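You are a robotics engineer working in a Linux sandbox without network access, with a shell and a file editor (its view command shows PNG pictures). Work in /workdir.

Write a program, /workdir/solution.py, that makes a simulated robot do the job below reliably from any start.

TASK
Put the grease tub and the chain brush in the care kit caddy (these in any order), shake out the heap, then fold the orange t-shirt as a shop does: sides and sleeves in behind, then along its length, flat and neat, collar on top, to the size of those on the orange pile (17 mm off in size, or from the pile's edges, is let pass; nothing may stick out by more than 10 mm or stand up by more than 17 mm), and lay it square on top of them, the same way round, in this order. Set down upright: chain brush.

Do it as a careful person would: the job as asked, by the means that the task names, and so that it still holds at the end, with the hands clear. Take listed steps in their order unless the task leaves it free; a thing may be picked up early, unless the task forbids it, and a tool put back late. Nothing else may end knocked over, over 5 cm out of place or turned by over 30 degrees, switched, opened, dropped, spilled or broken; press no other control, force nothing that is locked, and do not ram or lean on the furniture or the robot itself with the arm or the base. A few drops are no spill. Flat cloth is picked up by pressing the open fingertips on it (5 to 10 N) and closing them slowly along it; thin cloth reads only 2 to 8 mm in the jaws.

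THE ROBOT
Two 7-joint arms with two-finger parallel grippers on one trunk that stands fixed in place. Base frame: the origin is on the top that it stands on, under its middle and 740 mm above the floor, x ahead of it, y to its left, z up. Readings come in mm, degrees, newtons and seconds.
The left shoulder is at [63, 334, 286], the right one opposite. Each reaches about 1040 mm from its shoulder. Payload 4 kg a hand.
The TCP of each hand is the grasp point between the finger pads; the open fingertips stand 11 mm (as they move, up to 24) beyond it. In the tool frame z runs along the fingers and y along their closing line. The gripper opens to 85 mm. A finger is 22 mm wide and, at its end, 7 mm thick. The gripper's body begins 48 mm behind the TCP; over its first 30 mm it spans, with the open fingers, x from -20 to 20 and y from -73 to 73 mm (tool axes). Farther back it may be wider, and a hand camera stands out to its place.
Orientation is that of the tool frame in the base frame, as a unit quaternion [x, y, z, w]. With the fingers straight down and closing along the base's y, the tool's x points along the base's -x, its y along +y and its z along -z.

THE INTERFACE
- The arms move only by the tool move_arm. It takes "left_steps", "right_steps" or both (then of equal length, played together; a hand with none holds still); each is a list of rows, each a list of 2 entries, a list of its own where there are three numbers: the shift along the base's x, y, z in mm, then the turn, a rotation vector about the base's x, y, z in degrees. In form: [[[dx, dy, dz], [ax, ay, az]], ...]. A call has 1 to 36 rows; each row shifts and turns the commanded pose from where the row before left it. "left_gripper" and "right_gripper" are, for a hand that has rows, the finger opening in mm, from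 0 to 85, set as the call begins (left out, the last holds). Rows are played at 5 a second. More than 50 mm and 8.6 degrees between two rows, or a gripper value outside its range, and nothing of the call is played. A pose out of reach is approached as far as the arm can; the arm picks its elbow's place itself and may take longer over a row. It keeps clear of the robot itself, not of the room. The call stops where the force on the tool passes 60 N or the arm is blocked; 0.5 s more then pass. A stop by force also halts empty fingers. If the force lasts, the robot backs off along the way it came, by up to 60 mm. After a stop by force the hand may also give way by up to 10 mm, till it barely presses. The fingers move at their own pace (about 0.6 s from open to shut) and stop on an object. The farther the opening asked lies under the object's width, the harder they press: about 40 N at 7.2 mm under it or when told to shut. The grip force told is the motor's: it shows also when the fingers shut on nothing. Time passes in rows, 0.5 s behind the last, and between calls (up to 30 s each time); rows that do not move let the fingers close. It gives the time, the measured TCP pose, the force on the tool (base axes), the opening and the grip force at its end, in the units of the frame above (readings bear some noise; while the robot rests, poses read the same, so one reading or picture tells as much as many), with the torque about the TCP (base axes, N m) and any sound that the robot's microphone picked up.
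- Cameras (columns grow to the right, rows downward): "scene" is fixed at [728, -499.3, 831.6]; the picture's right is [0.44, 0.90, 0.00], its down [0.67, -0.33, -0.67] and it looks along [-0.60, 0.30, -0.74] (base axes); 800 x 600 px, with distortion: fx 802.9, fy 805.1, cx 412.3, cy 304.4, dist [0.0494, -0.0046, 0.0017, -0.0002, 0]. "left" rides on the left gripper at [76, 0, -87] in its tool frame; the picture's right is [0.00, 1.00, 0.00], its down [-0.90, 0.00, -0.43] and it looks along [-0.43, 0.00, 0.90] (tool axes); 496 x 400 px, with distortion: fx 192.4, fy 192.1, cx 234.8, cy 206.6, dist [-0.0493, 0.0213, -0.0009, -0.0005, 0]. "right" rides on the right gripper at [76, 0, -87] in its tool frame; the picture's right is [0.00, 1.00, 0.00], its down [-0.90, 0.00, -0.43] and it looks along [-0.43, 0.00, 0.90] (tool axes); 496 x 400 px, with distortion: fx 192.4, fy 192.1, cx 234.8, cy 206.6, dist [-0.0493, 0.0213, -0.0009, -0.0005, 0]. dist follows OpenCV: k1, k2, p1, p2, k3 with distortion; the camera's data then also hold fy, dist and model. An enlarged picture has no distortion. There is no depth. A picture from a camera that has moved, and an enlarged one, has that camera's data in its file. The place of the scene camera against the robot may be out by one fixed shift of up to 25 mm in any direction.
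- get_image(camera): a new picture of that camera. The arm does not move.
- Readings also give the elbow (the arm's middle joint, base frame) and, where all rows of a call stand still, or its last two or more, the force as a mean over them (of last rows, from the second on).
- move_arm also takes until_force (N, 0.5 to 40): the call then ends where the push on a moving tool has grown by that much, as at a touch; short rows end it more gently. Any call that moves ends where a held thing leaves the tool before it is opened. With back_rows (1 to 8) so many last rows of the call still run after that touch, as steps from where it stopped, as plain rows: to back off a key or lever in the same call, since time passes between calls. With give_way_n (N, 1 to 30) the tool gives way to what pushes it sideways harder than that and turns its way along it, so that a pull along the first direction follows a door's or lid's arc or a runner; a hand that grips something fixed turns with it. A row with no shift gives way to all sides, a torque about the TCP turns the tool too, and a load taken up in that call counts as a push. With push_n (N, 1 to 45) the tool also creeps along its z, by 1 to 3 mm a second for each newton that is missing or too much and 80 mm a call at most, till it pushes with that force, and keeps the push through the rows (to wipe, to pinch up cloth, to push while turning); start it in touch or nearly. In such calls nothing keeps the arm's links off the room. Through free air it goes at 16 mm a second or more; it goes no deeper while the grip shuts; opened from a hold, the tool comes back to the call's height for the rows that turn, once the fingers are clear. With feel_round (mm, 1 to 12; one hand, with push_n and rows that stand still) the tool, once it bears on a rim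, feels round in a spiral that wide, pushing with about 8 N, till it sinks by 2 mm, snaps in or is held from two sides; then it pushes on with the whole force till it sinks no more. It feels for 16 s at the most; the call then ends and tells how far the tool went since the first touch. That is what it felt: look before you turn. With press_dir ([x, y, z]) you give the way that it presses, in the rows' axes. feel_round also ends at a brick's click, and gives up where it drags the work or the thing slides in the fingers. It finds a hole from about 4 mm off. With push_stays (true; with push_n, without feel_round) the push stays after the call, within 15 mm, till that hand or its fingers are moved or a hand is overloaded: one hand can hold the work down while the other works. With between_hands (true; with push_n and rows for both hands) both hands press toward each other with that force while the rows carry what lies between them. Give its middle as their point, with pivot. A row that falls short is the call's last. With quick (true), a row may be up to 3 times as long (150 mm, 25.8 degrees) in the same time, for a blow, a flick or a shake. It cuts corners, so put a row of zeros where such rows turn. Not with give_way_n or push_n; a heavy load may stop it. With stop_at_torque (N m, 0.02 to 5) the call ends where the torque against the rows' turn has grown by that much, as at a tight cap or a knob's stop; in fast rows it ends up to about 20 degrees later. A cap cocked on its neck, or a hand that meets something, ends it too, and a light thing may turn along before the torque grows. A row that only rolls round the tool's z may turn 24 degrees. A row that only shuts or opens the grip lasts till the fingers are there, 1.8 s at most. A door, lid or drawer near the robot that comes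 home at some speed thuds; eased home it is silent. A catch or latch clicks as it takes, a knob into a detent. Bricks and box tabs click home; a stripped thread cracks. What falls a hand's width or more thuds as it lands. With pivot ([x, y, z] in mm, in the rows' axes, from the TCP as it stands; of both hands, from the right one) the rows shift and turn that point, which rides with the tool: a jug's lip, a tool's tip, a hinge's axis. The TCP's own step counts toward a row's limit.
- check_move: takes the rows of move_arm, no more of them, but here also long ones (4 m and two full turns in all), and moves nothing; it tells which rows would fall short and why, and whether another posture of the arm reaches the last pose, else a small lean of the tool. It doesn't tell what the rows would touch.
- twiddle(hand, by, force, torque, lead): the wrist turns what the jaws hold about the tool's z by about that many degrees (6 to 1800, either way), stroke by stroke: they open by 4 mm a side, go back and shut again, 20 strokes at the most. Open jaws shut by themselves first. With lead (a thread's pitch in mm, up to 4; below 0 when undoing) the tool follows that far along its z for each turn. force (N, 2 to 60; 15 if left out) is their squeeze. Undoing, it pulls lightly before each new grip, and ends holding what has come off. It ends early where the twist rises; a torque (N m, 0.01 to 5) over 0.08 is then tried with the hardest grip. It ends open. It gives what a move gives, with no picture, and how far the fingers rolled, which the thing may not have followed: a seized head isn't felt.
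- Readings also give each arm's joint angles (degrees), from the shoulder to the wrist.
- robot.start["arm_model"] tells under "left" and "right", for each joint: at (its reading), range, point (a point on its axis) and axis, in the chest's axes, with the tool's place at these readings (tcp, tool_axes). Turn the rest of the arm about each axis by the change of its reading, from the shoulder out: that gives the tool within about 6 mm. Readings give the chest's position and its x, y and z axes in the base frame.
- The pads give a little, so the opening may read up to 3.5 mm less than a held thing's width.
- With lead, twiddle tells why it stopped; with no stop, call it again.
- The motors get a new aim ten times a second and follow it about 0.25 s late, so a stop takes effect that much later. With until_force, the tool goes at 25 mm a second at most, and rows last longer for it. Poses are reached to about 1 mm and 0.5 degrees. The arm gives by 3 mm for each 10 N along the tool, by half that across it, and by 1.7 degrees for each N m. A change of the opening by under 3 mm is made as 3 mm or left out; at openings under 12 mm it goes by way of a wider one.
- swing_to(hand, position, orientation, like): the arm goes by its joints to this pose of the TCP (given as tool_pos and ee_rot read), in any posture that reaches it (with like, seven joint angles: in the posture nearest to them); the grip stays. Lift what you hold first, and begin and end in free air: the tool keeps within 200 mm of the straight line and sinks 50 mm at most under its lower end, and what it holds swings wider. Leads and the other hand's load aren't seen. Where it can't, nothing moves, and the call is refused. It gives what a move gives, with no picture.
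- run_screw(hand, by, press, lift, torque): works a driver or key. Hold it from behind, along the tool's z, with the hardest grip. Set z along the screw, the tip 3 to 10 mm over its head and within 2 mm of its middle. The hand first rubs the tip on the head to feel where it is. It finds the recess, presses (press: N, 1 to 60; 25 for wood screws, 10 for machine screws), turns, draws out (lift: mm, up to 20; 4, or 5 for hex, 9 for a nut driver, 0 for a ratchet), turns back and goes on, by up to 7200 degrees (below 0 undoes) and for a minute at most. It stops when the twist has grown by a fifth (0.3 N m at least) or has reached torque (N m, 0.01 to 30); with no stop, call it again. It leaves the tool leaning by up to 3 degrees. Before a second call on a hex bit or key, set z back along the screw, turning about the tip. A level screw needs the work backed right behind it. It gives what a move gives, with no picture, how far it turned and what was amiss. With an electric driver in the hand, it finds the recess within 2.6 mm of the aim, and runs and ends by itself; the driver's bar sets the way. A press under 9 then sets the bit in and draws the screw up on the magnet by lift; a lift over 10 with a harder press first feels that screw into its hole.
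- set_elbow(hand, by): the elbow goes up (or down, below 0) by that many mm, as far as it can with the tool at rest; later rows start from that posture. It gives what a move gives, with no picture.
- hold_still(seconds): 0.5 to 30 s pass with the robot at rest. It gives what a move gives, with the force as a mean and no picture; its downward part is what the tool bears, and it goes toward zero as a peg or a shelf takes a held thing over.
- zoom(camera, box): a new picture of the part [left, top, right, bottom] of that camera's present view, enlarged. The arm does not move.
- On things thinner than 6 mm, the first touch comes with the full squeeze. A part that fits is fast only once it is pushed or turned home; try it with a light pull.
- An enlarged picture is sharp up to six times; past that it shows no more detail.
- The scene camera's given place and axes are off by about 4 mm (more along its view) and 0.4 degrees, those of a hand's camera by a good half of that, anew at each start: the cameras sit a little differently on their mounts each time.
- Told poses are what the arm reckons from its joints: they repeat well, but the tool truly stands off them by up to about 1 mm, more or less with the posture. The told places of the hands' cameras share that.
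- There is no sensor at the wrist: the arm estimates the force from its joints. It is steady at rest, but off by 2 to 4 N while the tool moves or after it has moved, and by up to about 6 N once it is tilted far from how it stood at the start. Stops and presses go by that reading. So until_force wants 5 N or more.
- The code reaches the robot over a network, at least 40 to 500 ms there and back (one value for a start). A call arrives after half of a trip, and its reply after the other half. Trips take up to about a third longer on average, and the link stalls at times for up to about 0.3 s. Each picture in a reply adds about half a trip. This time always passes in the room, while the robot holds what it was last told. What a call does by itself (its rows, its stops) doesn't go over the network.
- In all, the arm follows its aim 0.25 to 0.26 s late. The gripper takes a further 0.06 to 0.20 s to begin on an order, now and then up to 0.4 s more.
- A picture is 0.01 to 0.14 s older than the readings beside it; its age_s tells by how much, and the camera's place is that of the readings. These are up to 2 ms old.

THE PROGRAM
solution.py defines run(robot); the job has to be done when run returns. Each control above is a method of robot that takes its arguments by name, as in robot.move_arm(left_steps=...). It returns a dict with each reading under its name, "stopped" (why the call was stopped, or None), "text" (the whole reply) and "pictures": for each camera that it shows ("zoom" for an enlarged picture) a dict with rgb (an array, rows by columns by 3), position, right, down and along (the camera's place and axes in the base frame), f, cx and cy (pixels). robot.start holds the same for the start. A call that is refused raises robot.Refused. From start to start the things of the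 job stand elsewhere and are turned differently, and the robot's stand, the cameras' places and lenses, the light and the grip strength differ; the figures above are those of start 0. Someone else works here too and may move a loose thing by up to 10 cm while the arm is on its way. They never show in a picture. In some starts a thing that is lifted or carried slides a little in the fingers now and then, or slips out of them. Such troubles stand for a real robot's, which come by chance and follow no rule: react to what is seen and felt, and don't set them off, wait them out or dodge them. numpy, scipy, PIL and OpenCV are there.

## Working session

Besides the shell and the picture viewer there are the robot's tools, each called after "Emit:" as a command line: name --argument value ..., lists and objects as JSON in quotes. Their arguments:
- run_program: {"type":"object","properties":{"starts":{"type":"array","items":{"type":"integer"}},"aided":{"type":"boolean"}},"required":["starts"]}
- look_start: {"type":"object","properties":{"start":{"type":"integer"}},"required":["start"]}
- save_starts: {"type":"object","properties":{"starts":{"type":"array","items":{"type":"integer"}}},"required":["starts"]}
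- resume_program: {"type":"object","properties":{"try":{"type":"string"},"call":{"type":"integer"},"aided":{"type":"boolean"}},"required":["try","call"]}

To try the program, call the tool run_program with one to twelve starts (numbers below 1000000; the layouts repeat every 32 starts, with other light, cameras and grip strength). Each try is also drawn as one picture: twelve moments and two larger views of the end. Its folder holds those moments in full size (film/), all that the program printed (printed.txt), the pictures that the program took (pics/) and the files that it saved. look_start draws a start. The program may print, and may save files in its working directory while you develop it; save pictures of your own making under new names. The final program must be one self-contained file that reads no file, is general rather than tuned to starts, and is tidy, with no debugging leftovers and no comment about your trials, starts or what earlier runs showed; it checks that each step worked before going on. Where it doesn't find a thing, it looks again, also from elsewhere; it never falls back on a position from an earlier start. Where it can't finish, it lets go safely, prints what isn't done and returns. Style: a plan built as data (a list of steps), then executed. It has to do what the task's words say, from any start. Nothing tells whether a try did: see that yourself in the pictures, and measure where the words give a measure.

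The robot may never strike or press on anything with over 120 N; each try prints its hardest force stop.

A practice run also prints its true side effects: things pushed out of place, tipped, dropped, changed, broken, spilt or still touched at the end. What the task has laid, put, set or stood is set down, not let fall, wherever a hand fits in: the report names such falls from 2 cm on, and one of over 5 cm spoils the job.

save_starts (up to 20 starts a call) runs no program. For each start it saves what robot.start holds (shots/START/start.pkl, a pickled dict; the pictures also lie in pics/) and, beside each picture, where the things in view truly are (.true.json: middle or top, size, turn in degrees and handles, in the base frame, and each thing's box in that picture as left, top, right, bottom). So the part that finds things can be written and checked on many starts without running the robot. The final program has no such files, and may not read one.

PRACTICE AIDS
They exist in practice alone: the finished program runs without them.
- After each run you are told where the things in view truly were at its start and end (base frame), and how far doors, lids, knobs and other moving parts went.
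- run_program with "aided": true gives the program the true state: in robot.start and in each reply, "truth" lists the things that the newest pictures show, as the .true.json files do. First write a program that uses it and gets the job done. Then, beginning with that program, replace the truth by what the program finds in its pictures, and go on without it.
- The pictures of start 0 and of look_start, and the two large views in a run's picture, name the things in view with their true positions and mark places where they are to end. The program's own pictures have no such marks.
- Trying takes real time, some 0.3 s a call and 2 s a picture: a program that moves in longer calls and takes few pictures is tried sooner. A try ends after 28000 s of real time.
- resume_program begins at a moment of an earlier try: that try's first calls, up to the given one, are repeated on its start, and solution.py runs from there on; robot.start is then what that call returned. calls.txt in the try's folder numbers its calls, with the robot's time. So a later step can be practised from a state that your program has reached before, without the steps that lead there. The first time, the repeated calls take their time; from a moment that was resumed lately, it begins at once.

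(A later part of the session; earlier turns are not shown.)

View /workdir/v/a.png

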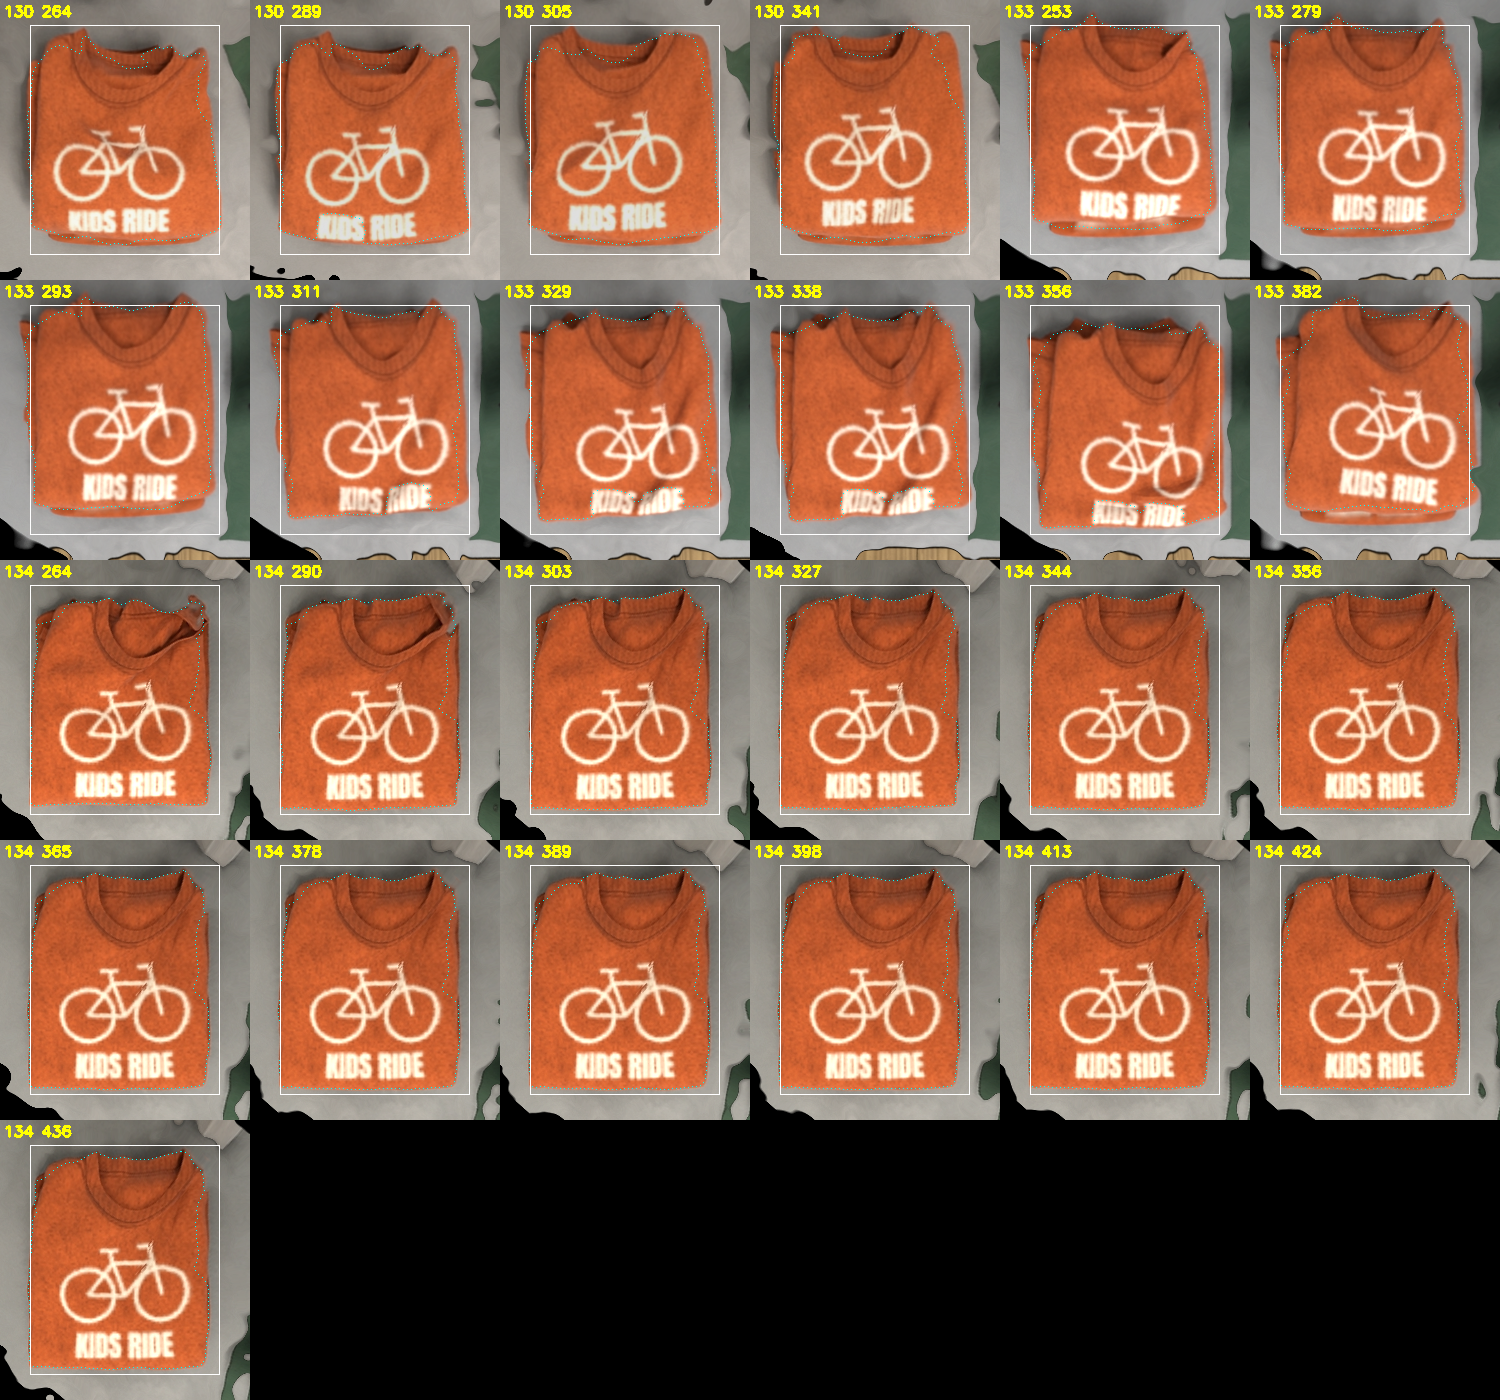

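View /workdir/v/b.png

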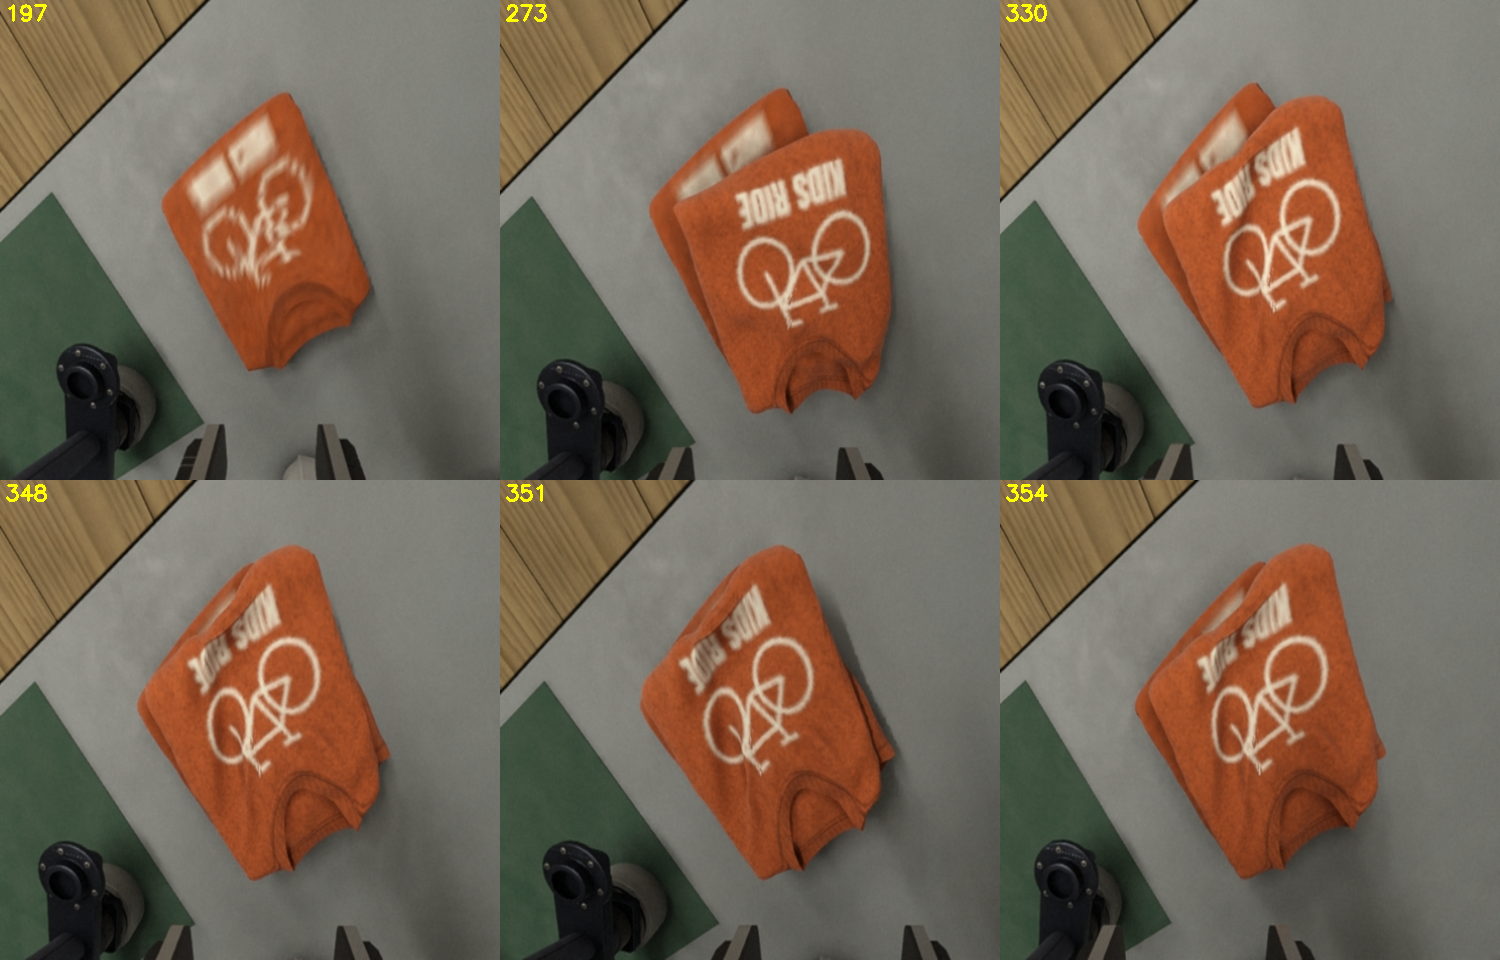

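```bash
cd /workdir; cat src/f_kit.py; cat uz.py; cat runs/071_start131/printed.txt; cat runs/071_start131/calls.txt | head -60
```

```text
# ---------------------------------------------------------------------------------------------
# Finding the care kit
# ---------------------------------------------------------------------------------------------
CADDY_SIZE, CADDY_RIM, TRAY_OFFSET, TRAY_HALF, TRAY_FLOOR = (180.0, 268.0), 22.0, -44.0, 85.0, 4.0
BENCH_EDGE = -250.0


def balanced(plan):
    """The plan's colours as shares of the bench top's grey."""
    rgb = cv2.GaussianBlur(plan.rgb, (0, 0), 0.8).astype(np.float32) + 1
    plain = rgb[plan.seen & (rgb.min(2) > 0.7 * rgb.max(2)) & (rgb[..., 1] < 1.09 * rgb.mean(2))]
    level = plain.sum(1)
    low, high = np.percentile(level, [70, 92])
    return rgb / np.median(plain[(level >= low) & (level <= high)], 0)


def seen_at(plan, image, offset):
    """What each place of a plan finds in an image, so far away from itself."""
    shift = np.column_stack([np.eye(2), -np.asarray(offset) / plan.scale])
    return cv2.warpAffine(image, shift, image.shape[::-1], borderMode=cv2.BORDER_REPLICATE)


def summit(plan, score):
    peak = plan.grid.reshape(-1, 2)[np.argmax(score)]
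    return plan.grid[(score >= 0.9 * score.max()) & (norm(plan.grid - peak) < 8)].mean(0)


def boxes(plan, mask, least):
    """Middle, direction of the long side, width and length of each patch."""
    for part in blobs(mask & plan.seen & (plan.grid[..., 1] > BENCH_EDGE), least):
        centre, (a, b), angle = cv2.minAreaRect(plan.grid[part].astype(np.float32))
        yield Frame(centre, (angle + 90 * (b > a)) % 180), min(a, b), max(a, b), part


def best_box(plan, mask, size, tolerance):
    found = [(np.hypot(width - size[0], length - size[1]), frame)
             for frame, width, length, _ in boxes(plan, mask, 0.4 * size[0] * size[1])]
    misfit, frame = min(found, key=lambda item: item[0], default=(np.inf, None))
    return frame if misfit < tolerance else None


def find_caddy(view, low, high):
    """The caddy: a box of its size that is darker than the bench on all four sides."""
    plan = view.plan(low, high, CADDY_RIM, 2)
    grey = np.log(cv2.GaussianBlur(plan.rgb, (0, 0), 0.7).max(2) + 10.0).astype(np.float32)
    best, found = 0.08, None
    for angle in range(60, 121, 3):
        sides = []
        for turn, reach, length in ((0, *CADDY_SIZE[::-1]), (90, *CADDY_SIZE), (180, *CADDY_SIZE[::-1]), (270, *CADDY_SIZE)):
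            out = toward(angle + turn)
            step = np.clip(seen_at(plan, grey, 6 * out) - seen_at(plan, grey, -4 * out), -0.2, 0.5)
            sides.append(np.mean([seen_at(plan, step, reach / 2 * out + share * length * left_of(out))
                                  for share in np.linspace(-0.45, 0.45, 10)], 0))
        score = (np.min(sides, 0) + np.mean(sides, 0)) / 2 * (np.min(sides, 0) > 0.04)
        if score.max() > best:
            best, found = score.max(), Frame(summit(plan, score), angle)
    log("caddy", round(best, 2)) #DEV
    return found


def find_brush(view, low, high, z=35.0):
    """The brush's wooden back."""
    plan = view.plan(low, high, z)
    colour = balanced(plan)
    r, g, b = cv2.split(colour)
    hue = (g - b) / np.maximum(r - b, 0.01)
    wood = opened((r - b > 0.22 * r) & (r > 0.35) & (hue > 0.3) & (hue < 0.74), 3)
    for part in blobs(wood, 500):
        wood[part] = r[part] > 0.82 * np.percentile(r[part], 70)
    return best_box(plan, opened(wood, 2), (20, 60), 16)


def find_toppled_brush(view, low, high):
    """The brush as it lies on its side; the frame's x runs from its dark bristles to its back."""
    back = find_brush(view, low, high, 12.0)
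    if back is None:
        return None
    plan = view.plan(low, high, 18.0)
    x, y = np.meshgrid(np.arange(14, 25), np.arange(-22, 23))
    left, right = (np.median(plan.sample(plan.rgb.max(2), back.place(side * x, y))) for side in (1, -1))
    turned = Frame(back.origin, back.angle + 180 * (left < right))
    return Frame(turned.place(-11, 0), turned.angle) if min(left, right) < 0.8 * max(left, right) else None


def find_tub(view, low, high, z=38.0):
    """The tub's lid: a round white patch that is brighter than all round it."""
    plan = view.plan(low, high, z)
    colour = balanced(plan)
    white = cv2.GaussianBlur(closed_grey(colour.min(2), 3), (0, 0), 0.8)
    steps = [np.clip(seen_at(plan, white, 17 * toward(angle)) - seen_at(plan, white, 23.5 * toward(angle)), -0.1, 0.25)
             for angle in range(0, 360, 15)]
    roundness = (np.mean(steps, 0) + np.percentile(steps, 25, axis=0)) / 2
    lettered = cv2.blur(np.clip(colour[..., 0] - colour[..., 1:].max(2), 0, 0.15), (21, 21)) > 0.004
    score = roundness * (1 + lettered) * (cv2.erode(white, disc(14)) > 0.8) * plan.seen * (plan.grid[..., 1] > BENCH_EDGE)
    DEV["tub"] = (score.max(), score[norm(plan.grid - summit(plan, score)) > 25].max()) #DEV
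    return Frame(summit(plan, score), 90) if score.max() > 0.15 else None


def find_bottles(view, low, high):
    """Middles and heights of the green and blue bottles and their caps."""
    plan = view.plan(low, high, 20)
    r, g, b = cv2.split(balanced(plan))
    strong = np.maximum(g, b)
    vivid = opened((strong - r > 0.5 * strong) & (strong - r > 0.17) | (strong - r > 0.24), 2)
    for _, width, length, part in boxes(plan, closed(vivid, 3), 80):
        if length < 90:
            tall = width > 25
            seen = view.project([*plan.grid[part].mean(0), plan.z])
            yield view.on_level(seen, 58 if tall else 18)[0], 98 if tall else 20


# ---------------------------------------------------------------------------------------------
# Putting things in the caddy
# ---------------------------------------------------------------------------------------------
KIT_AREA = ((220.0, BENCH_EDGE), (780.0, 200.0))
TUB = {"name": "grease tub", "find": find_tub, "size": (40, 40, 38), "turns": range(0, 360, 15), "levels": (12, 18, 24),
       "spot": (-30, 35)}
BRUSH = {"name": "chain brush", "find": find_brush, "size": (20, 60, 36), "turns": (0, 180), "levels": (12, 18, 24),
         "spot": (25, -30)}
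TOPPLED_BRUSH = {**BRUSH, "find": find_toppled_brush, "size": (36, 60, 20), "levels": (10,)}


def bottle_rods(centre, height):
    if height < 50:
        return [upright_rod(centre, height, 9)]
    return [upright_rod(centre, 0.7 * height, 17), upright_rod(centre, height, 6)]


def caddy_rods(caddy):
    half = np.array(CADDY_SIZE) / 2 - 4
    corners = caddy.place(half[0] * np.array([-1, 1, 1, -1, -1]), half[1] * np.array([-1, -1, 1, 1, -1]))
    return [[*a, CADDY_RIM - 5, *b, CADDY_RIM - 5, 5] for a, b in zip(corners, corners[1:])]


def thing_rods(thing, frame):
    width, length, height = thing["size"]
    ends = frame.place(0, np.array([-1, 1]) * (length - width + 1) / 2)
    return [[*ends[0], z, *ends[1], z, width / 2 + 2] for z in (width / 2, height - width / 3)]


def look_over_kit(job):
    """Finds the caddy, the bottles and the things that belong in the caddy."""
    arms = job.arms
    for centre, height, yaw in (((490, -40), 470, 90), ((540, -60), 430, 60), ((450, -20), 500, 110)):
        risen = moved(arms.aim["right"][:4], up=max(150 - arms.aim["right"][2], 0))
        arms.travel({"right": [risen, viewpoint(centre, height, yaw)]})
        arms.untwist("right")
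        view = close_view(arms, "right", *KIT_AREA, CADDY_RIM)
        caddy = find_caddy(view, *KIT_AREA)
        bottles = list(find_bottles(view, *KIT_AREA))
        places = {thing["name"]: thing["find"](view, *KIT_AREA) for thing in (TUB, BRUSH)}
        if caddy and all(places.values()):
            job.caddy, job.bottles, job.places = caddy, bottles, places
            return
    raise Trouble("the caddy, the tub or the brush is not in view")


def kit_rods(job, but=None):
    rods = caddy_rods(job.caddy) + [rod for bottle in job.bottles for rod in bottle_rods(*bottle)]
    return np.array(rods + [rod for thing in (TUB, BRUSH) if thing["name"] != but
                            for rod in thing_rods(thing, job.places[thing["name"]])])


def in_tray(job, frame):
    return np.all(np.abs(job.caddy.own(frame.origin) - [0, TRAY_OFFSET]) < TRAY_HALF - 15)


def backed_off(q, by):
    """The pose drawn back along the fingers."""
    back = np.array(q, float)
    back[..., :3] -= by * tool_axes(q)[..., 2]
    return back


def choose_grasp(arms, thing, frame, opening):
    """The clearest way to take a standing thing by its sides."""
    yaws = [in_range("right", frame.origin, frame.angle + turn) for turn in thing["turns"]]
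    poses = np.vstack([with_leans([*frame.origin, z, yaw]) for yaw in yaws for z in thing["levels"]])
    sideways = np.abs(np.sum(poses[:, 4:] * left_of(toward(poses[:, 3])).T, 1))
    cost = sum(arms.strain("right", backed_off(poses, by), opening, 0, arms.other_arm("right")) for by in (0, 30)) / 2
    cost += 3 * sideways + 0.8 * poses[:, 2] + 0.04 * np.abs(poses[:, 3] - arms.aim["right"][3])
    return poses[np.argmin(cost)]


def approach(arms, grasp, opening):
    """Brings the open right hand to a place straight behind a grasp."""
    above = backed_off(grasp, 170)
    arms.travel({"right": [[*arms.aim["right"][:3], above[3]], moved(above[:4], up=60)]}, grip=opening)
    arms.go({"right": above})
    arms.untwist("right")
    arms.go({"right": backed_off(grasp, 80)})


def hover_over(job, thing):
    """Brings the open hand over a thing, until a last look shows it still in place. Gives the grasp and what was seen."""
    arms, frame, opening = job.arms, job.places[thing["name"]], thing["size"][0] + 20
    for _ in range(4):
        grasp = choose_grasp(arms, thing, frame, opening)
        approach(arms, grasp, opening)
        area = frame.origin - 130, frame.origin + 130
        seen = thing["find"](arms.look("right"), *area)
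        log("hover", thing["name"], grasp.round(), seen and (seen.origin - frame.origin).round(1)) #DEV
        if seen is None:
            raise Trouble("the %s is no longer where it was seen" % thing["name"])
        shift, turn = seen.origin - frame.origin, wrap(2 * (seen.angle - frame.angle)) / 2
        if norm(shift) < 9 and abs(turn) < 10:
            return moved(grasp, shift), seen
        frame = seen
    raise Trouble("the %s does not stay in place" % thing["name"])


def carrying_height(job, thing, start, end):
    """How high a thing has to be lifted to pass over all that stands on its way."""
    way = np.linspace(start, end, 30)
    tops = [rod[5] + rod[6] for rod in kit_rods(job, thing["name"])
            if norm(way[:, None] - np.linspace(rod[:2], rod[3:5], 20)).min() < rod[6] + thing["size"][1] / 2 + 4]
    return max(tops + [CADDY_RIM]) + 12


def carry(job, thing, width, grasp, release):
    """Takes a thing with the right hand at one pose, and sets it down at another."""
    arms, opening = job.arms, job.arms.opening["right"]
    if arms.go({"right": [backed_off(grasp, 45), grasp]}, step=5, until_force=7):
        raise Trouble("the fingers met something on their way to the %s" % thing["name"])
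    arms.grip(["right"], width - 7, rows=3)
    if abs(arms.gap("right") - width) > 5:
        raise Trouble("the %s is not in the jaws" % thing["name"])
    height = carrying_height(job, thing, grasp[:2], release[:2])
    lifted, over = moved(grasp, up=height), moved(release, up=height - TRAY_FLOOR)
    arms.go({"right": [lifted, lifted, over, over]}, step=35)
    arms.go({"right": moved(release, up=-4)}, step=5, until_force=7)
    arms.grip(["right"], opening)
    arms.go({"right": backed_off(arms.aim["right"], 110)})


def stow(job, thing):
    """Stands a thing in the caddy's tray, and looks whether it is there."""
    if in_tray(job, job.places[thing["name"]]):
        return
    job.arms.things = kit_rods(job, thing["name"])
    grasp = hover_over(job, thing)[0]
    spot = job.caddy.place(thing["spot"][0], thing["spot"][1] + TRAY_OFFSET)
    carry(job, thing, thing["size"][0], grasp, moved(grasp, spot - grasp[:2], TRAY_FLOOR))
    look_over_kit(job)
    if not in_tray(job, job.places[thing["name"]]):
        raise Trouble("the %s is not in the caddy" % thing["name"])


def brush_stands(job):
    """Tells from two views how high the brush's back is. Of a toppled brush, the place is noted anew."""
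    arms, centre = job.arms, job.places[BRUSH["name"]].origin
    area, level, views = (centre - 90, centre + 90), 22.0 + TRAY_FLOOR * in_tray(job, Frame(centre, 0)), []
    for offset in (110, -50):
        arms.travel({"right": viewpoint((max(centre[0], 460), centre[1] + offset), 310, 90)})
        views.append(close_view(arms, "right", *area, level))
    seen = [find_brush(view, *area, level) for view in views]
    if not all(seen) or norm(seen[1].origin - seen[0].origin) > 15:
        raise Trouble("the chain brush is no longer where it was seen")
    base, shift = views[1].eye[:2] - views[0].eye[:2], seen[1].origin - seen[0].origin
    low = shift @ base / (base @ base) * (views[0].eye[2] - level) > -2.5
    log("brush below", round(shift @ base / (base @ base) * (views[0].eye[2] - level), 1), shift.round(1), find_toppled_brush(views[1], *area) is not None) #DEV
    toppled = low and find_toppled_brush(views[1], *area)
    if toppled:
        job.places[BRUSH["name"]] = toppled
    return not toppled


def righting_poses(job):
    """The clearest way to right the brush in the tray: how it should lie, where to take it by its ends with the hand
    tilted one way, and where to set it down with the hand tilted the other way."""
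    arms, ways = job.arms, []
    for x, y in ((25, -30), (0, -35), (30, 0), (0, 0), (-20, -30), (20, 25)):
        for angle in range(0, 360, 15):
            lying = Frame(job.caddy.place(x, y + TRAY_OFFSET), angle)
            for turn in (90, -90):
                yaw = in_range("right", lying.origin, angle + turn)
                ways.append((lying, np.array([*lying.place(4, 0), TRAY_FLOOR + 10, yaw, *(-45 * lying.across)]),
                             np.array([*lying.origin, TRAY_FLOOR + 22, yaw, *(45 * lying.across)])))
    takes, releases = (np.array([way[k] for way in ways]) for k in (1, 2))
    stages = [backed_off(poses, by) for poses in (takes, releases, takes * [1, 1, 1, 1, 0, 0]) for by in (0, 50, 150)]
    cost = sum(arms.strain("right", poses, 76, 0, arms.other_arm("right")) for poses in stages)
    log("righting cost", np.sort(cost)[:3].round() - 135, takes[np.argmin(cost)].round()) #DEV
    return ways[np.argmin(cost)]


def right_brush(job):
    """Stands the brush up if it has toppled: lays it the right way round in the tray, and turns it upright there."""
    arms = job.arms
    arms.things = kit_rods(job, BRUSH["name"])
    if brush_stands(job):
        return
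    lying, take, release = righting_poses(job)
    grasp, seen = hover_over(job, TOPPLED_BRUSH)
    yaw = in_range("right", lying.origin, lying.angle + 180 * (abs(wrap(seen.angle - grasp[3])) > 90))
    lean = Frame((0, 0), yaw).place(*Frame((0, 0), grasp[3]).own(grasp[4:]))
    carry(job, TOPPLED_BRUSH, 36, grasp, np.array([*lying.origin, grasp[2] + TRAY_FLOOR, yaw, *lean]))
    approach(arms, take, 76)
    carry(job, TOPPLED_BRUSH, 60, take, release)
    look_over_kit(job)
    if not brush_stands(job):
        raise Trouble("the chain brush still lies on its side")
from dev import *
import json,sys
d='runs/'+sys.argv[1]; truth=(BENCH.T@[float(sys.argv[2]),float(sys.argv[3]),0])[:2]; ims=[]
print(truth)
for f in sorted(glob.glob(d+'/pics/*_right.png')+glob.glob(d+'/pics/*_zoom.png'))[:int(sys.argv[4])]:
    j=json.load(open(f[:-4]+'.json')); j['rgb']=cv2.imread(f)[...,::-1]; v=View(j)
    if v.eye[0]<250 or f.endswith('right.png') and v.eye[2]>260: continue
    s=find_brush(v,truth-130,truth+130); print(f[-13:],v.eye.round(),s and ((s.origin-truth).round(1),round(s.angle)))
    if f.endswith('right.png'):
        im=bgr(v.rgb); cv2.putText(im,f[-13:-10],(3,16),0,0.5,(0,255,255),2); ims.append(cv2.resize(im,(372,300)))
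n=4; ims=ims[:8]; ims+=[ims[0]*0]*(-len(ims)%n)
cv2.imwrite('v/b.png',np.vstack([np.hstack(ims[i:i+n]) for i in range(0,len(ims),n)]))
Could not put the chain brush in the caddy: the chain brush does not stay in place.
Could not put the chain brush in the caddy: the chain brush does not stay in place.
Could not put the chain brush in the caddy: the chain brush does not stay in place.
Not done: put the chain brush in the caddy; leave the chain brush upright; open the heap; shake the shirt by its sleeves; shake the shirt by its hem; lay the shirt face down; stretch the sleeves; fold the first side in; fold the second side in; fold the shirt along its length; find the pile; make room at the shirt's shoulders; lift the folded shirt; lay the shirt on the pile; pat the shirt flat; smooth the collar; draw the shirt square; pat down what still stands up; get the shirt square and flat on the pile.
1 1.9 s move_arm
2 2.0 s get_image
3 3.7 s move_arm
4 3.9 s get_image
5 4.1 s zoom
6 9.8 s move_arm
7 9.9 s get_image
8 10.2 s zoom
9 17.6 s move_arm
10 25.0 s move_arm
11 25.1 s get_image
12 25.4 s zoom
13 29.3 s move_arm
14 30.3 s move_arm
15 31.4 s move_arm
16 31.6 s get_image
17 35.8 s move_arm
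18 37.9 s move_arm
19 40.2 s move_arm
20 42.5 s move_arm
21 43.9 s move_arm
22 45.2 s move_arm
23 47.5 s move_arm
24 47.7 s get_image
25 47.9 s zoom
26 50.1 s move_arm
27 50.2 s get_image
28 50.5 s zoom
29 52.2 s move_arm
30 52.4 s get_image
31 52.6 s zoom
32 59.7 s move_arm
33 61.8 s move_arm
34 64.8 s swing_to
35 65.8 s move_arm
36 66.0 s get_image
37 73.1 s move_arm
38 74.9 s move_arm
39 78.3 s swing_to
40 79.5 s move_arm
41 79.7 s get_image
42 86.2 s move_arm
43 87.5 s move_arm
44 89.8 s swing_to
45 90.8 s move_arm
46 91.0 s get_image
47 98.1 s move_arm
48 99.8 s move_arm
49 103.1 s swing_to
50 104.3 s move_arm
51 104.5 s get_image
52 106.2 s move_arm
53 108.9 s move_arm
54 109.0 s get_image
55 109.3 s zoom
56 111.5 s move_arm
57 111.6 s get_image
58 111.9 s zoom
59 114.2 s move_arm
60 114.4 s get_image
```

```bash
cd /workdir; cat src/i_pile.py; cat src/y_plan.py
```

```text
# ---------------------------------------------------------------------------------------------
# Onto the pile
# ---------------------------------------------------------------------------------------------
PILE_AREA = ((-560.0, BENCH_EDGE), (-60.0, 220.0))
PILE_VIEWS = ((-270, -30), (-350, -60), (-240, -110))
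PILE_SIZE, PILE_TOP, PILE_MIDDLE = np.array([189.0, 229.0]), 62.0, np.array([0.0, -106.0])
DRAWN_OUT = ((-0.085, 1.04), (0.09, 0.87), (0.37, 0.64), (0.645, 0.385), (0.855, 0.17))


def round_post(arms, to_pile):
    """Swings the left arm between its own foot and the post, to the pile's side of them or back."""
    here, there = (-20, -100) if to_pile else (-100, -20)
    if (heading(arms.aim["left"][:2] - FOOT["left"]) < -60) != to_pile:
        arms.travel({"left": [*(FOOT["left"] + 235 * toward(here)), 385, here - 20]})
        arms.swing("left", np.array([*(FOOT["left"] + 235 * toward(there)), 385, there - 20, 0, 0]))


def find_pile(job):
    """Finds the top shirt of the orange pile, and the way its collar points."""
    arms = job.arms
    round_post(arms, True)
    centre = find_cloth(arms, "left", [viewpoint(place, 480, -120) for place in PILE_VIEWS], PILE_AREA, PILE_TOP - 10)
    for height, yaw in ((420, -120), (440, -100), (400, -140)):
        arms.travel({"left": viewpoint(centre, height, yaw)})
        plan = close_look(arms, "left", centre - 190, centre + 190, PILE_TOP - 10)
        mask = cloth_mask(plan)
        centre = plan.grid[mask].mean(0)
        fits = [fit_outline(plan, mask, FOLDED, Frame(centre + 113 * toward(angle), angle)) for angle in (60, 90, 120)]
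        job.pile, misfit = min(fits, key=lambda fit: np.abs(fit[1]).mean())
        log("pile", job.pile.origin.round(), round(job.pile.angle, 1), np.abs(misfit).mean().round(1)) #DEV
        if np.abs(misfit).mean() < 6:
            round_post(arms, False)
            return
    raise Trouble("the pile's outline is not clear")


def clear_bottles(job):
    """Draws the folded shirt back by its fold, where a bottle leaves no room for a hand at its shoulders."""
    for _ in range(2):
        survey(job, -120, 400, 12)
        own = align_frame(job, -200)
        bottles = [job.shirt.own(centre) for centre, height in job.bottles if height > 50]
        room = min([y + 0.5 * max(abs(abs(x) - 72) - 25, 0) for x, y in bottles if y > -30], default=np.inf)
        log("room", np.round(room)) #DEV
        if room > 36:
            return
        fold = job.shirt.place(0, own[abs(own[:, 0]) < 12, 1].min())
        tug(job.arms, fold, -job.shirt.along, min(56 - room, 35), 0, -100)
        job.sight = None


def hanging(frame, width, z):
    """Stops for both hands as they hold the folded shirt by its shoulders; the frame points the way its collar will."""
    return pair(frame.origin, frame.angle - 90, width, z, (frame.angle - 270, frame.angle + 90))


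def pinch_layers(arms, shirt, places, inner, outer):
    """Pinches the folded shirt from its upper edge to a line across it. The inner fingers come to that line from
    the fold's side, so that they push a curled hem before them, and stay on it while the hands shut."""
    opening, width, sweep = outer - inner, places[1] - places[0], 22
    line = Frame(shirt.place(places.mean(), (inner + outer) / 2 - sweep), shirt.angle + 180)
    arms.grip(HANDS, opening)
    arms.steer(in_turn(hanging(line, width, 42)), cant=-4)
    ends = {hand: grazing(moved(arms.aim[hand], -sweep * line.along), opening) for hand in HANDS}
    arms.go({hand: [moved(end, sweep * line.along, 23), moved(end, up=20), end] for hand, end in ends.items()}, step=8)
    for gap in (*np.linspace(opening, 15, 5)[1:], 0):
        by = (opening - 15) / 8 - 0.5 if gap else 3
        arms.go({hand: grazing(moved(arms.aim[hand], by * line.along), max(gap, 10)) for hand in HANDS}, grip=gap)


def hangs_below(arms, frame, level):
    """Whether cloth hangs down past a level, between the hands."""
    view = arms.look("scene")
    x, z = np.meshgrid(np.arange(-110.0, 110, 2), np.arange(0.0, 300, 2))
    pixels = view.project(np.dstack([frame.place(x, 0), z])).astype(np.float32)
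    cloth = opened(orange(cv2.remap(view.rgb, pixels[..., 0], pixels[..., 1], cv2.INTER_LINEAR)), 2)
    log("hangs to", [z[cloth & (abs(x - k) < 15)].min(initial=999) for k in (-60, 0, 60)], "level", round(level)) #DEV
    return np.sum(cloth & (z < level)) > 60


def take_shoulders(job):
    """Pinches all layers of the folded shirt at both its shoulders, and lifts it."""
    own = align_frame(job, -200)
    arms, shirt = job.arms, job.shirt
    rows = np.array([side_edges(own, -33, 3) + [8, -8], side_edges(own, -50, 6), side_edges(own, -90, 25)])
    places, top = np.array([rows[:, 1].max() + 20, rows[:, 0].min() - 20]), collar_top(own)
    edge = max(own[abs(own[:, 0] - x) < 9, 1].max() for x in places)
    fold = np.mean([own[abs(own[:, 0] - x) < 15, 1].min() for x in places / 2])
    inner = top - np.clip(85 + 1.6 * (top - fold - 235), 70, 115)
    line = Frame(shirt.place(places.mean(), inner + 40), shirt.angle + 180)
    log("shoulders", rows.round().tolist(), "top", top.round(), "edge", edge.round(), "L", (top - fold).round(), "inner", (inner - top).round()) #DEV
    arms.travel({"left": [*line.place(130, 60), 240, line.angle - 270]})
    arms.travel({"right": [[400, 120, 260, 130], [*line.place(-110, -20), 220, line.angle + 30]]})
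    arms.steer(in_turn(hanging(line, np.ptp(places) + 30, 130)))
    pinch_layers(arms, shirt, places, inner, min(edge + 2, inner + 84))
    for least, inward, deeper in ((5.3, 6, 9), (4.5, 10, 0)):
        thin = np.array([arms.gap(hand) < least for hand in HANDS])
        if thin.any():
            log("layers again", arms.gap("left"), arms.gap("right")) #DEV
            arms.grip(HANDS, 26)
            arms.go({hand: moved(arms.aim[hand], up=45) for hand in HANDS}, step=12)
            places, inner = places + thin * [inward, -inward], inner - deeper
            pinch_layers(arms, shirt, places, inner, min(edge + 2, inner + 84))
    line, width, reach = Frame(shirt.place(places.mean(), inner + 9), line.angle), np.ptp(places), inner - fold + 5

    def lead(*way):
        arms.steer(in_turn(*[hanging(Frame(line.place(0, y), line.angle), width, z) for y, z in way]), step=25)

    def all_layers():
        log("layers", arms.gap("left"), arms.gap("right")) #DEV
        return min(arms.gap(hand) for hand in HANDS) > 3.2

    way_back = [(0, 10)]
    if all_layers():
        lead((15, 55), (50, 120))
        way_back = [(15, 55), (-5, 12)]
    if all_layers():
        lead((105, 175), (155, 240), (160, 320))
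        way_back = [(250, 400), (310, 380), (310, 330), (190, 220), (60, 90), (-35, 12)]
    if all_layers() and not hangs_below(arms, Frame(line.place(0, 160), line.angle), 320 - reach - 75):
        job.held = width, reach, top - fold - 16
        return
    lead(*way_back)
    stroke_out(arms, shirt.along, 25, {hand: 12 for hand in HANDS})
    raise Trouble("a hand does not hold all layers")


def lay_on_pile(job):
    """Carries the hanging shirt round the post, draws it onto the pile, its fold first, and strokes its shoulders out.
    The upright left hand strokes the higher the thicker its pinch is, so that it does not drag the shirt along."""
    arms, pile, (width, reach, length) = job.arms, job.pile, job.held
    fold = PILE_MIDDLE[1] + 1.5 - length / 2

    def over_pile(*way):
        return in_turn(*[hanging(Frame(pile.place(0, y), pile.angle), width, PILE_TOP + z) for y, z in way])

    clear = reach + 62
    way = [Frame((10, 160), 125), Frame((-120, 90), 110), Frame((pile.origin[0] - 10, 40), (pile.angle + 100) / 2)]
    arms.steer(in_turn(*[hanging(frame, width, PILE_TOP + clear + z) for frame, z in zip(way, (-20, 0, 0))]), step=35)
    arms.steer(over_pile((-130, clear), (fold - 8, clear - 12)), step=30)
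    check_hold(arms, HANDS)
    arms.steer(over_pile(*[(fold + y * reach, z * reach) for y, z in DRAWN_OUT], (fold + reach, 10)), step=20, spacing=22)
    check_hold(arms, HANDS)
    stroke = over_pile((fold + reach + 8, 14), (5, 14))
    stroke["left"] = [moved(stop, up=np.clip(2 * (arms.gap("left") - 5.5), 0, 8)) for stop in stroke["left"]]
    arms.grip(HANDS, 36)
    with contextlib.suppress(OutOfReach):
        arms.steer(stroke, step=12, spacing=25, graze=True)
    with contextlib.suppress(OutOfReach):
        arms.steer({hand: [moved(arms.aim[hand][:4], -10 * pile.along, 50)] for hand in HANDS}, step=25)
    arms.steer(in_turn(hanging(Frame(pile.place(0, -60), pile.angle), width + 50, 240)), step=25, spacing=70)
    arms.steer({"right": [[-50, 110, 260, 170], [200, 150, 300, 120]]}, spacing=70)


def top_shirt(job):
    """The places that the laid shirt covers, in the pile's frame, and its height at each."""
    if job.relief is None:
        arms, centre, yaw, views = job.arms, job.pile.place(0, -112), -120, []
        for side in (0, -1, 1):
            arms.travel({"left": viewpoint(centre + side * 70 * left_of(toward(yaw)), 410, yaw)}, grip=60)
            arms.untwist("left")
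            views.append(close_view(arms, "left", centre - 150, centre + 150, 80))
        log("PILE", DEV["n"] - 4) #DEV
        x, y = np.meshgrid(np.arange(-125, 125.0), np.arange(-255, 40.0))
        height = relief(views, job.pile.place(x, y), PILE_TOP + np.arange(-4, 62, 1.5)) - PILE_TOP
        height = ndimage.gaussian_filter(height, 3)
        pixels = views[0].project(np.dstack([job.pile.place(x, y), PILE_TOP + np.maximum(height, 8)])).astype(np.float32)
        colour = closed(orange(cv2.remap(views[0].rgb, pixels[..., 0], pixels[..., 1], cv2.INTER_LINEAR)), 12)
        raised = height > np.where((y > -58) & (abs(x) < 45), 2, 11)
        parts = blobs(opened(ndimage.binary_fill_holes(ndimage.binary_fill_holes(colour) & raised), 4), 20000)
        if not parts:
            raise Trouble("the shirt is not seen on the pile")
        rim = (ndimage.distance_transform_edt(parts[0]) < 9) & (y < -45)
        height[rim] = np.minimum(height[rim], np.median(height[parts[0]]))
        job.relief = np.stack([x, y], -1)[parts[0]], height[parts[0]]
        log("edges", top_edges(job.relief[0]).round().tolist(), "high", job.relief[1].max().round()) #DEV
    return job.relief


def top_edges(own):
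    """The laid shirt's lowest x and y, and its highest x and y."""
    sides = np.median([side_edges(own, y, 5) for y in range(-180, -40, 10)], 0)
    fold = np.percentile([own[abs(own[:, 0] - x) < 3, 1].min(initial=0) for x in range(-70, 71, 5)], 20)
    return np.array([[sides[1], fold], [sides[0], own[:, 1].max()]])


def humps(own, height, least):
    """The places that stand up, from the fold to the collar."""
    least = min(least, np.median(height) + 11)
    height, found = height * np.all(np.abs(own - PILE_MIDDLE) < [84, 108], 1), []
    while height.max() > least and len(found) < 7:
        found.append(np.clip(own[np.argmax(height)], PILE_MIDDLE - [74, 98], PILE_MIDDLE + [74, 104]))
        log("pat", found[-1], height.max().round()) #DEV
        height[norm(own - found[-1]) < 36] = 0
    return sorted(found, key=lambda hump: hump[1])


def press(job, x, way, turn):
    """Leads the left hand's fingertips along a way on the pile, given as y and height, from above and back up."""
    arms, pile = job.arms, job.pile
    (first, _), (last, _) = way[0], way[-1]
    yaw = nearest_yaw("left", pile.place(x, first), pile.angle + turn, -130 - 0.67 * turn)
    arms.travel({"left": [*pile.place(x, first), PILE_TOP + 70, yaw]}, grip=22)
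    end = grazing(arms.plan({"left": [[*pile.place(x, last), PILE_TOP + 9, yaw]]}, cant=0)["left"][-1], 22)
    way = [(first, 70), *way, (last, 70)]
    arms.go({"left": [moved(end, (y - last) * pile.along, PILE_TOP + z + 1) for y, z in way]}, step=21)
    job.relief = None


def pat_down(job, limits):
    """Presses the places that stand up, once for each of some heights."""
    for least in limits:
        for x, y in humps(*top_shirt(job), least):
            press(job, x, [(y, 9), (y, 9)], 0)


def smooth_collar(job):
    """Strokes both ends of the collar outward."""
    own = top_shirt(job)[0]
    neck = np.mean(top_edges(own)[:, 0])
    for side in (1, -1):
        half = own[abs(side * (own[:, 0] - neck) - 50) < 32]
        x, y = half[half[:, 1] > half[:, 1].max() - 3].mean(0)
        log("collar", round(x), round(y)) #DEV
        press(job, x, [(y - 34, 40), (y - 24, 20), (y - 14, 14), (y - 4, 13), (y + 4, 13)], 90)


def fold_at(own, x):
    return np.median([own[abs(own[:, 0] - x - k) < 3, 1].min(initial=0) for k in range(-15, 16, 5)])


def draw_square(job):
    """Draws the shirt by its fold or by its shoulders, where it lies askew or its ends lie off those of the pile."""
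    arms, pile = job.arms, job.pile
    for most_aside in (10, 16):
        own = top_shirt(job)[0]
        fold, top = top_edges(own)[:, 1]
        aside = np.mean([side_edges(own, fold + y, 5) for y in (40, 55, 70)])
        slant = fold_at(own, aside + 55) - fold_at(own, aside - 55)
        askew, spare = abs(aside) > most_aside or abs(slant) > 13, np.clip(PILE_SIZE[1] - 8 - (top - fold), 0, 12)
        beyond = np.array([PILE_MIDDLE[1] - fold, top - PILE_MIDDLE[1]]) - PILE_SIZE[1] / 2
        if not askew and spare < 7 and beyond.max() < 7 and beyond.min() > -14:
            return
        to_fold, to_collar = (spare + np.array([1, -1]) * (beyond[1] - beyond[0])) / 2
        log("square", beyond.round(), "to", round(to_fold), round(to_collar), "aside", round(aside), "slant", round(slant)) #DEV
        if askew or to_fold > 4:
            x = np.clip(aside + 2.5 * slant, -52, 60)
            by = np.clip(to_fold + 0.7 * (fold_at(own, x) - fold) + 7, 10, 32)
            tug(arms, pile.place(x, fold_at(own, x)), -pile.along, by, PILE_TOP + 5, -190, np.clip(-aside, -25, 25) * pile.across)
            job.relief = None
        if to_collar > 6 and not askew:
            for x in (-66, 66):
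                edge = pile.place(x, own[abs(own[:, 0] - x) < 8, 1].max())
                tug(arms, edge, pile.along, min(to_collar + 6, 24), PILE_TOP + 5, -190)
            job.relief = None


def check_pile(job):
    """Measures the laid shirt against the pile."""
    own, height = top_shirt(job)
    edges = top_edges(own)
    size, off = edges[1] - edges[0] - PILE_SIZE, np.abs(edges - PILE_MIDDLE) - PILE_SIZE / 2
    if max(np.abs(size).max(), np.abs(off).max()) > 17:
        raise Trouble("it is off by %.0f mm in size and by %.0f mm at an edge" % (np.abs(size).max(), np.abs(off).max()))
    over = np.max(np.percentile(np.abs(own - PILE_MIDDLE), 99.8, axis=0) - PILE_SIZE / 2)
    if over > 14:
        raise Trouble("a corner sticks out by %.0f mm" % over)
    if height.max() > np.median(height) + 17:
        raise Trouble("a part stands up by %.0f mm" % (height.max() - np.median(height)))


# ---------------------------------------------------------------------------------------------
# The plan. Each step has a name, an action with its arguments, and the step from which the work
# is taken up again if it goes wrong (None where that would not help).
# ---------------------------------------------------------------------------------------------
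KIT, HEAP, SIDES = "find the care kit", "open the heap", "fold the first side in"
PLAN = [
    ("check the left hand's camera", check_camera, (), "check the left hand's camera"),
    ("make room for the right hand", make_room, (), "make room for the right hand"),
    (KIT, look_over_kit, (), KIT),
    ("put the grease tub in the caddy", stow, (TUB,), KIT),
    ("see that the chain brush stands", right_brush, (), KIT),
    ("put the chain brush in the caddy", stow, (BRUSH,), KIT),
    ("leave the chain brush upright", right_brush, (), KIT),
    (HEAP, open_heap, (), HEAP),
    ("shake the shirt by its sleeves", shake_by_sleeves, (), HEAP),
    ("shake the shirt by its hem", shake_by_hem, (), HEAP),
    ("lay the shirt face down", lay_face_down, (), HEAP),
    ("stretch the sleeves", stretch_sleeves, (), SIDES),
    (SIDES, fold_side, (-1,), SIDES),
    ("fold the second side in", fold_side, (1,), SIDES),
    ("fold the shirt along its length", fold_length, (), SIDES),
    ("find the pile", find_pile, (), "find the pile"),
    ("make room at the shirt's shoulders", clear_bottles, (), SIDES),
    ("lift the folded shirt", take_shoulders, (), SIDES),
    ("lay the shirt on the pile", lay_on_pile, (), None),
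    ("pat the shirt flat", pat_down, ((30,),), "pat the shirt flat"),
    ("smooth the collar", smooth_collar, (), "draw the shirt square"),
    ("draw the shirt square", draw_square, (), "pat down what still stands up"),
    ("pat down what still stands up", pat_down, ((32, 33, 34),), "pat down what still stands up"),
    ("get the shirt square and flat on the pile", check_pile, (), "draw the shirt square"),
]
TRIES = 3


class Job:
    """What is known about the bench."""

    def __init__(self, robot):
        self.arms = Arms(robot)
        self.caddy, self.bottles, self.places = None, [], {}
        self.shirt, self.sight, self.held = None, None, None
        self.pile, self.relief = None, None


def let_go(job):
    """Sets down what the hands hold, opens them and draws them back."""
    arms, job.sight, job.relief = job.arms, None, None
    shut = [hand for hand in HANDS if arms.opening[hand] < max(arms.gap(hand) - 3, 1)]
    high = {hand: arms.aim[hand] for hand in shut if arms.gap(hand) > 0.6 and arms.aim[hand][2] > 12}
    with contextlib.suppress(Trouble, arms.robot.Refused):
        if any(arms.gap(hand) > 15 for hand in high):
            arms.go({hand: moved(q, up=8 - q[2]) for hand, q in high.items()}, step=5, until_force=7)
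        elif high:
            arms.go(arms.plan({hand: [moved(q[:4], up=12 - q[2])] for hand, q in high.items()}), step=10, until_force=9)
    for hand in HANDS:
        with contextlib.suppress(Trouble, arms.robot.Refused):
            if hand in shut:
                arms.grip([hand], min(arms.gap(hand) + 20, 85))
            if arms.aim[hand][2] < 130:
                arms.go({hand: backed_off(arms.aim[hand], 90)}, step=20)


def run(robot):
    job, names = Job(robot), [step[0] for step in PLAN]
    index, failures = 0, []
    while index < len(PLAN):
        name, action, arguments, again = PLAN[index]
        log("==", name, "call", DEV.get("calls", 0), "pic", DEV["n"]) #DEV
        dev_save(job, name) #DEV
        try:
            action(job, *arguments)
            index += 1
        except (Trouble, robot.Refused, ValueError, IndexError) as trouble:
            print("Could not %s: %s." % (name, trouble))
            log("TROUBLE", repr(trouble), "" if isinstance(trouble, Trouble) else __import__("traceback").format_exc()) #DEV
            let_go(job)
            failures.append(name)
            if again is None or failures.count(name) == TRIES:
                print("Not done: %s." % "; ".join(names[index:]))
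                return
            index = names.index(HEAP if isinstance(trouble, Spoilt) and again == SIDES else again)
    print("Done: the tub and the brush are in the caddy, and the folded shirt lies on the pile.")
```

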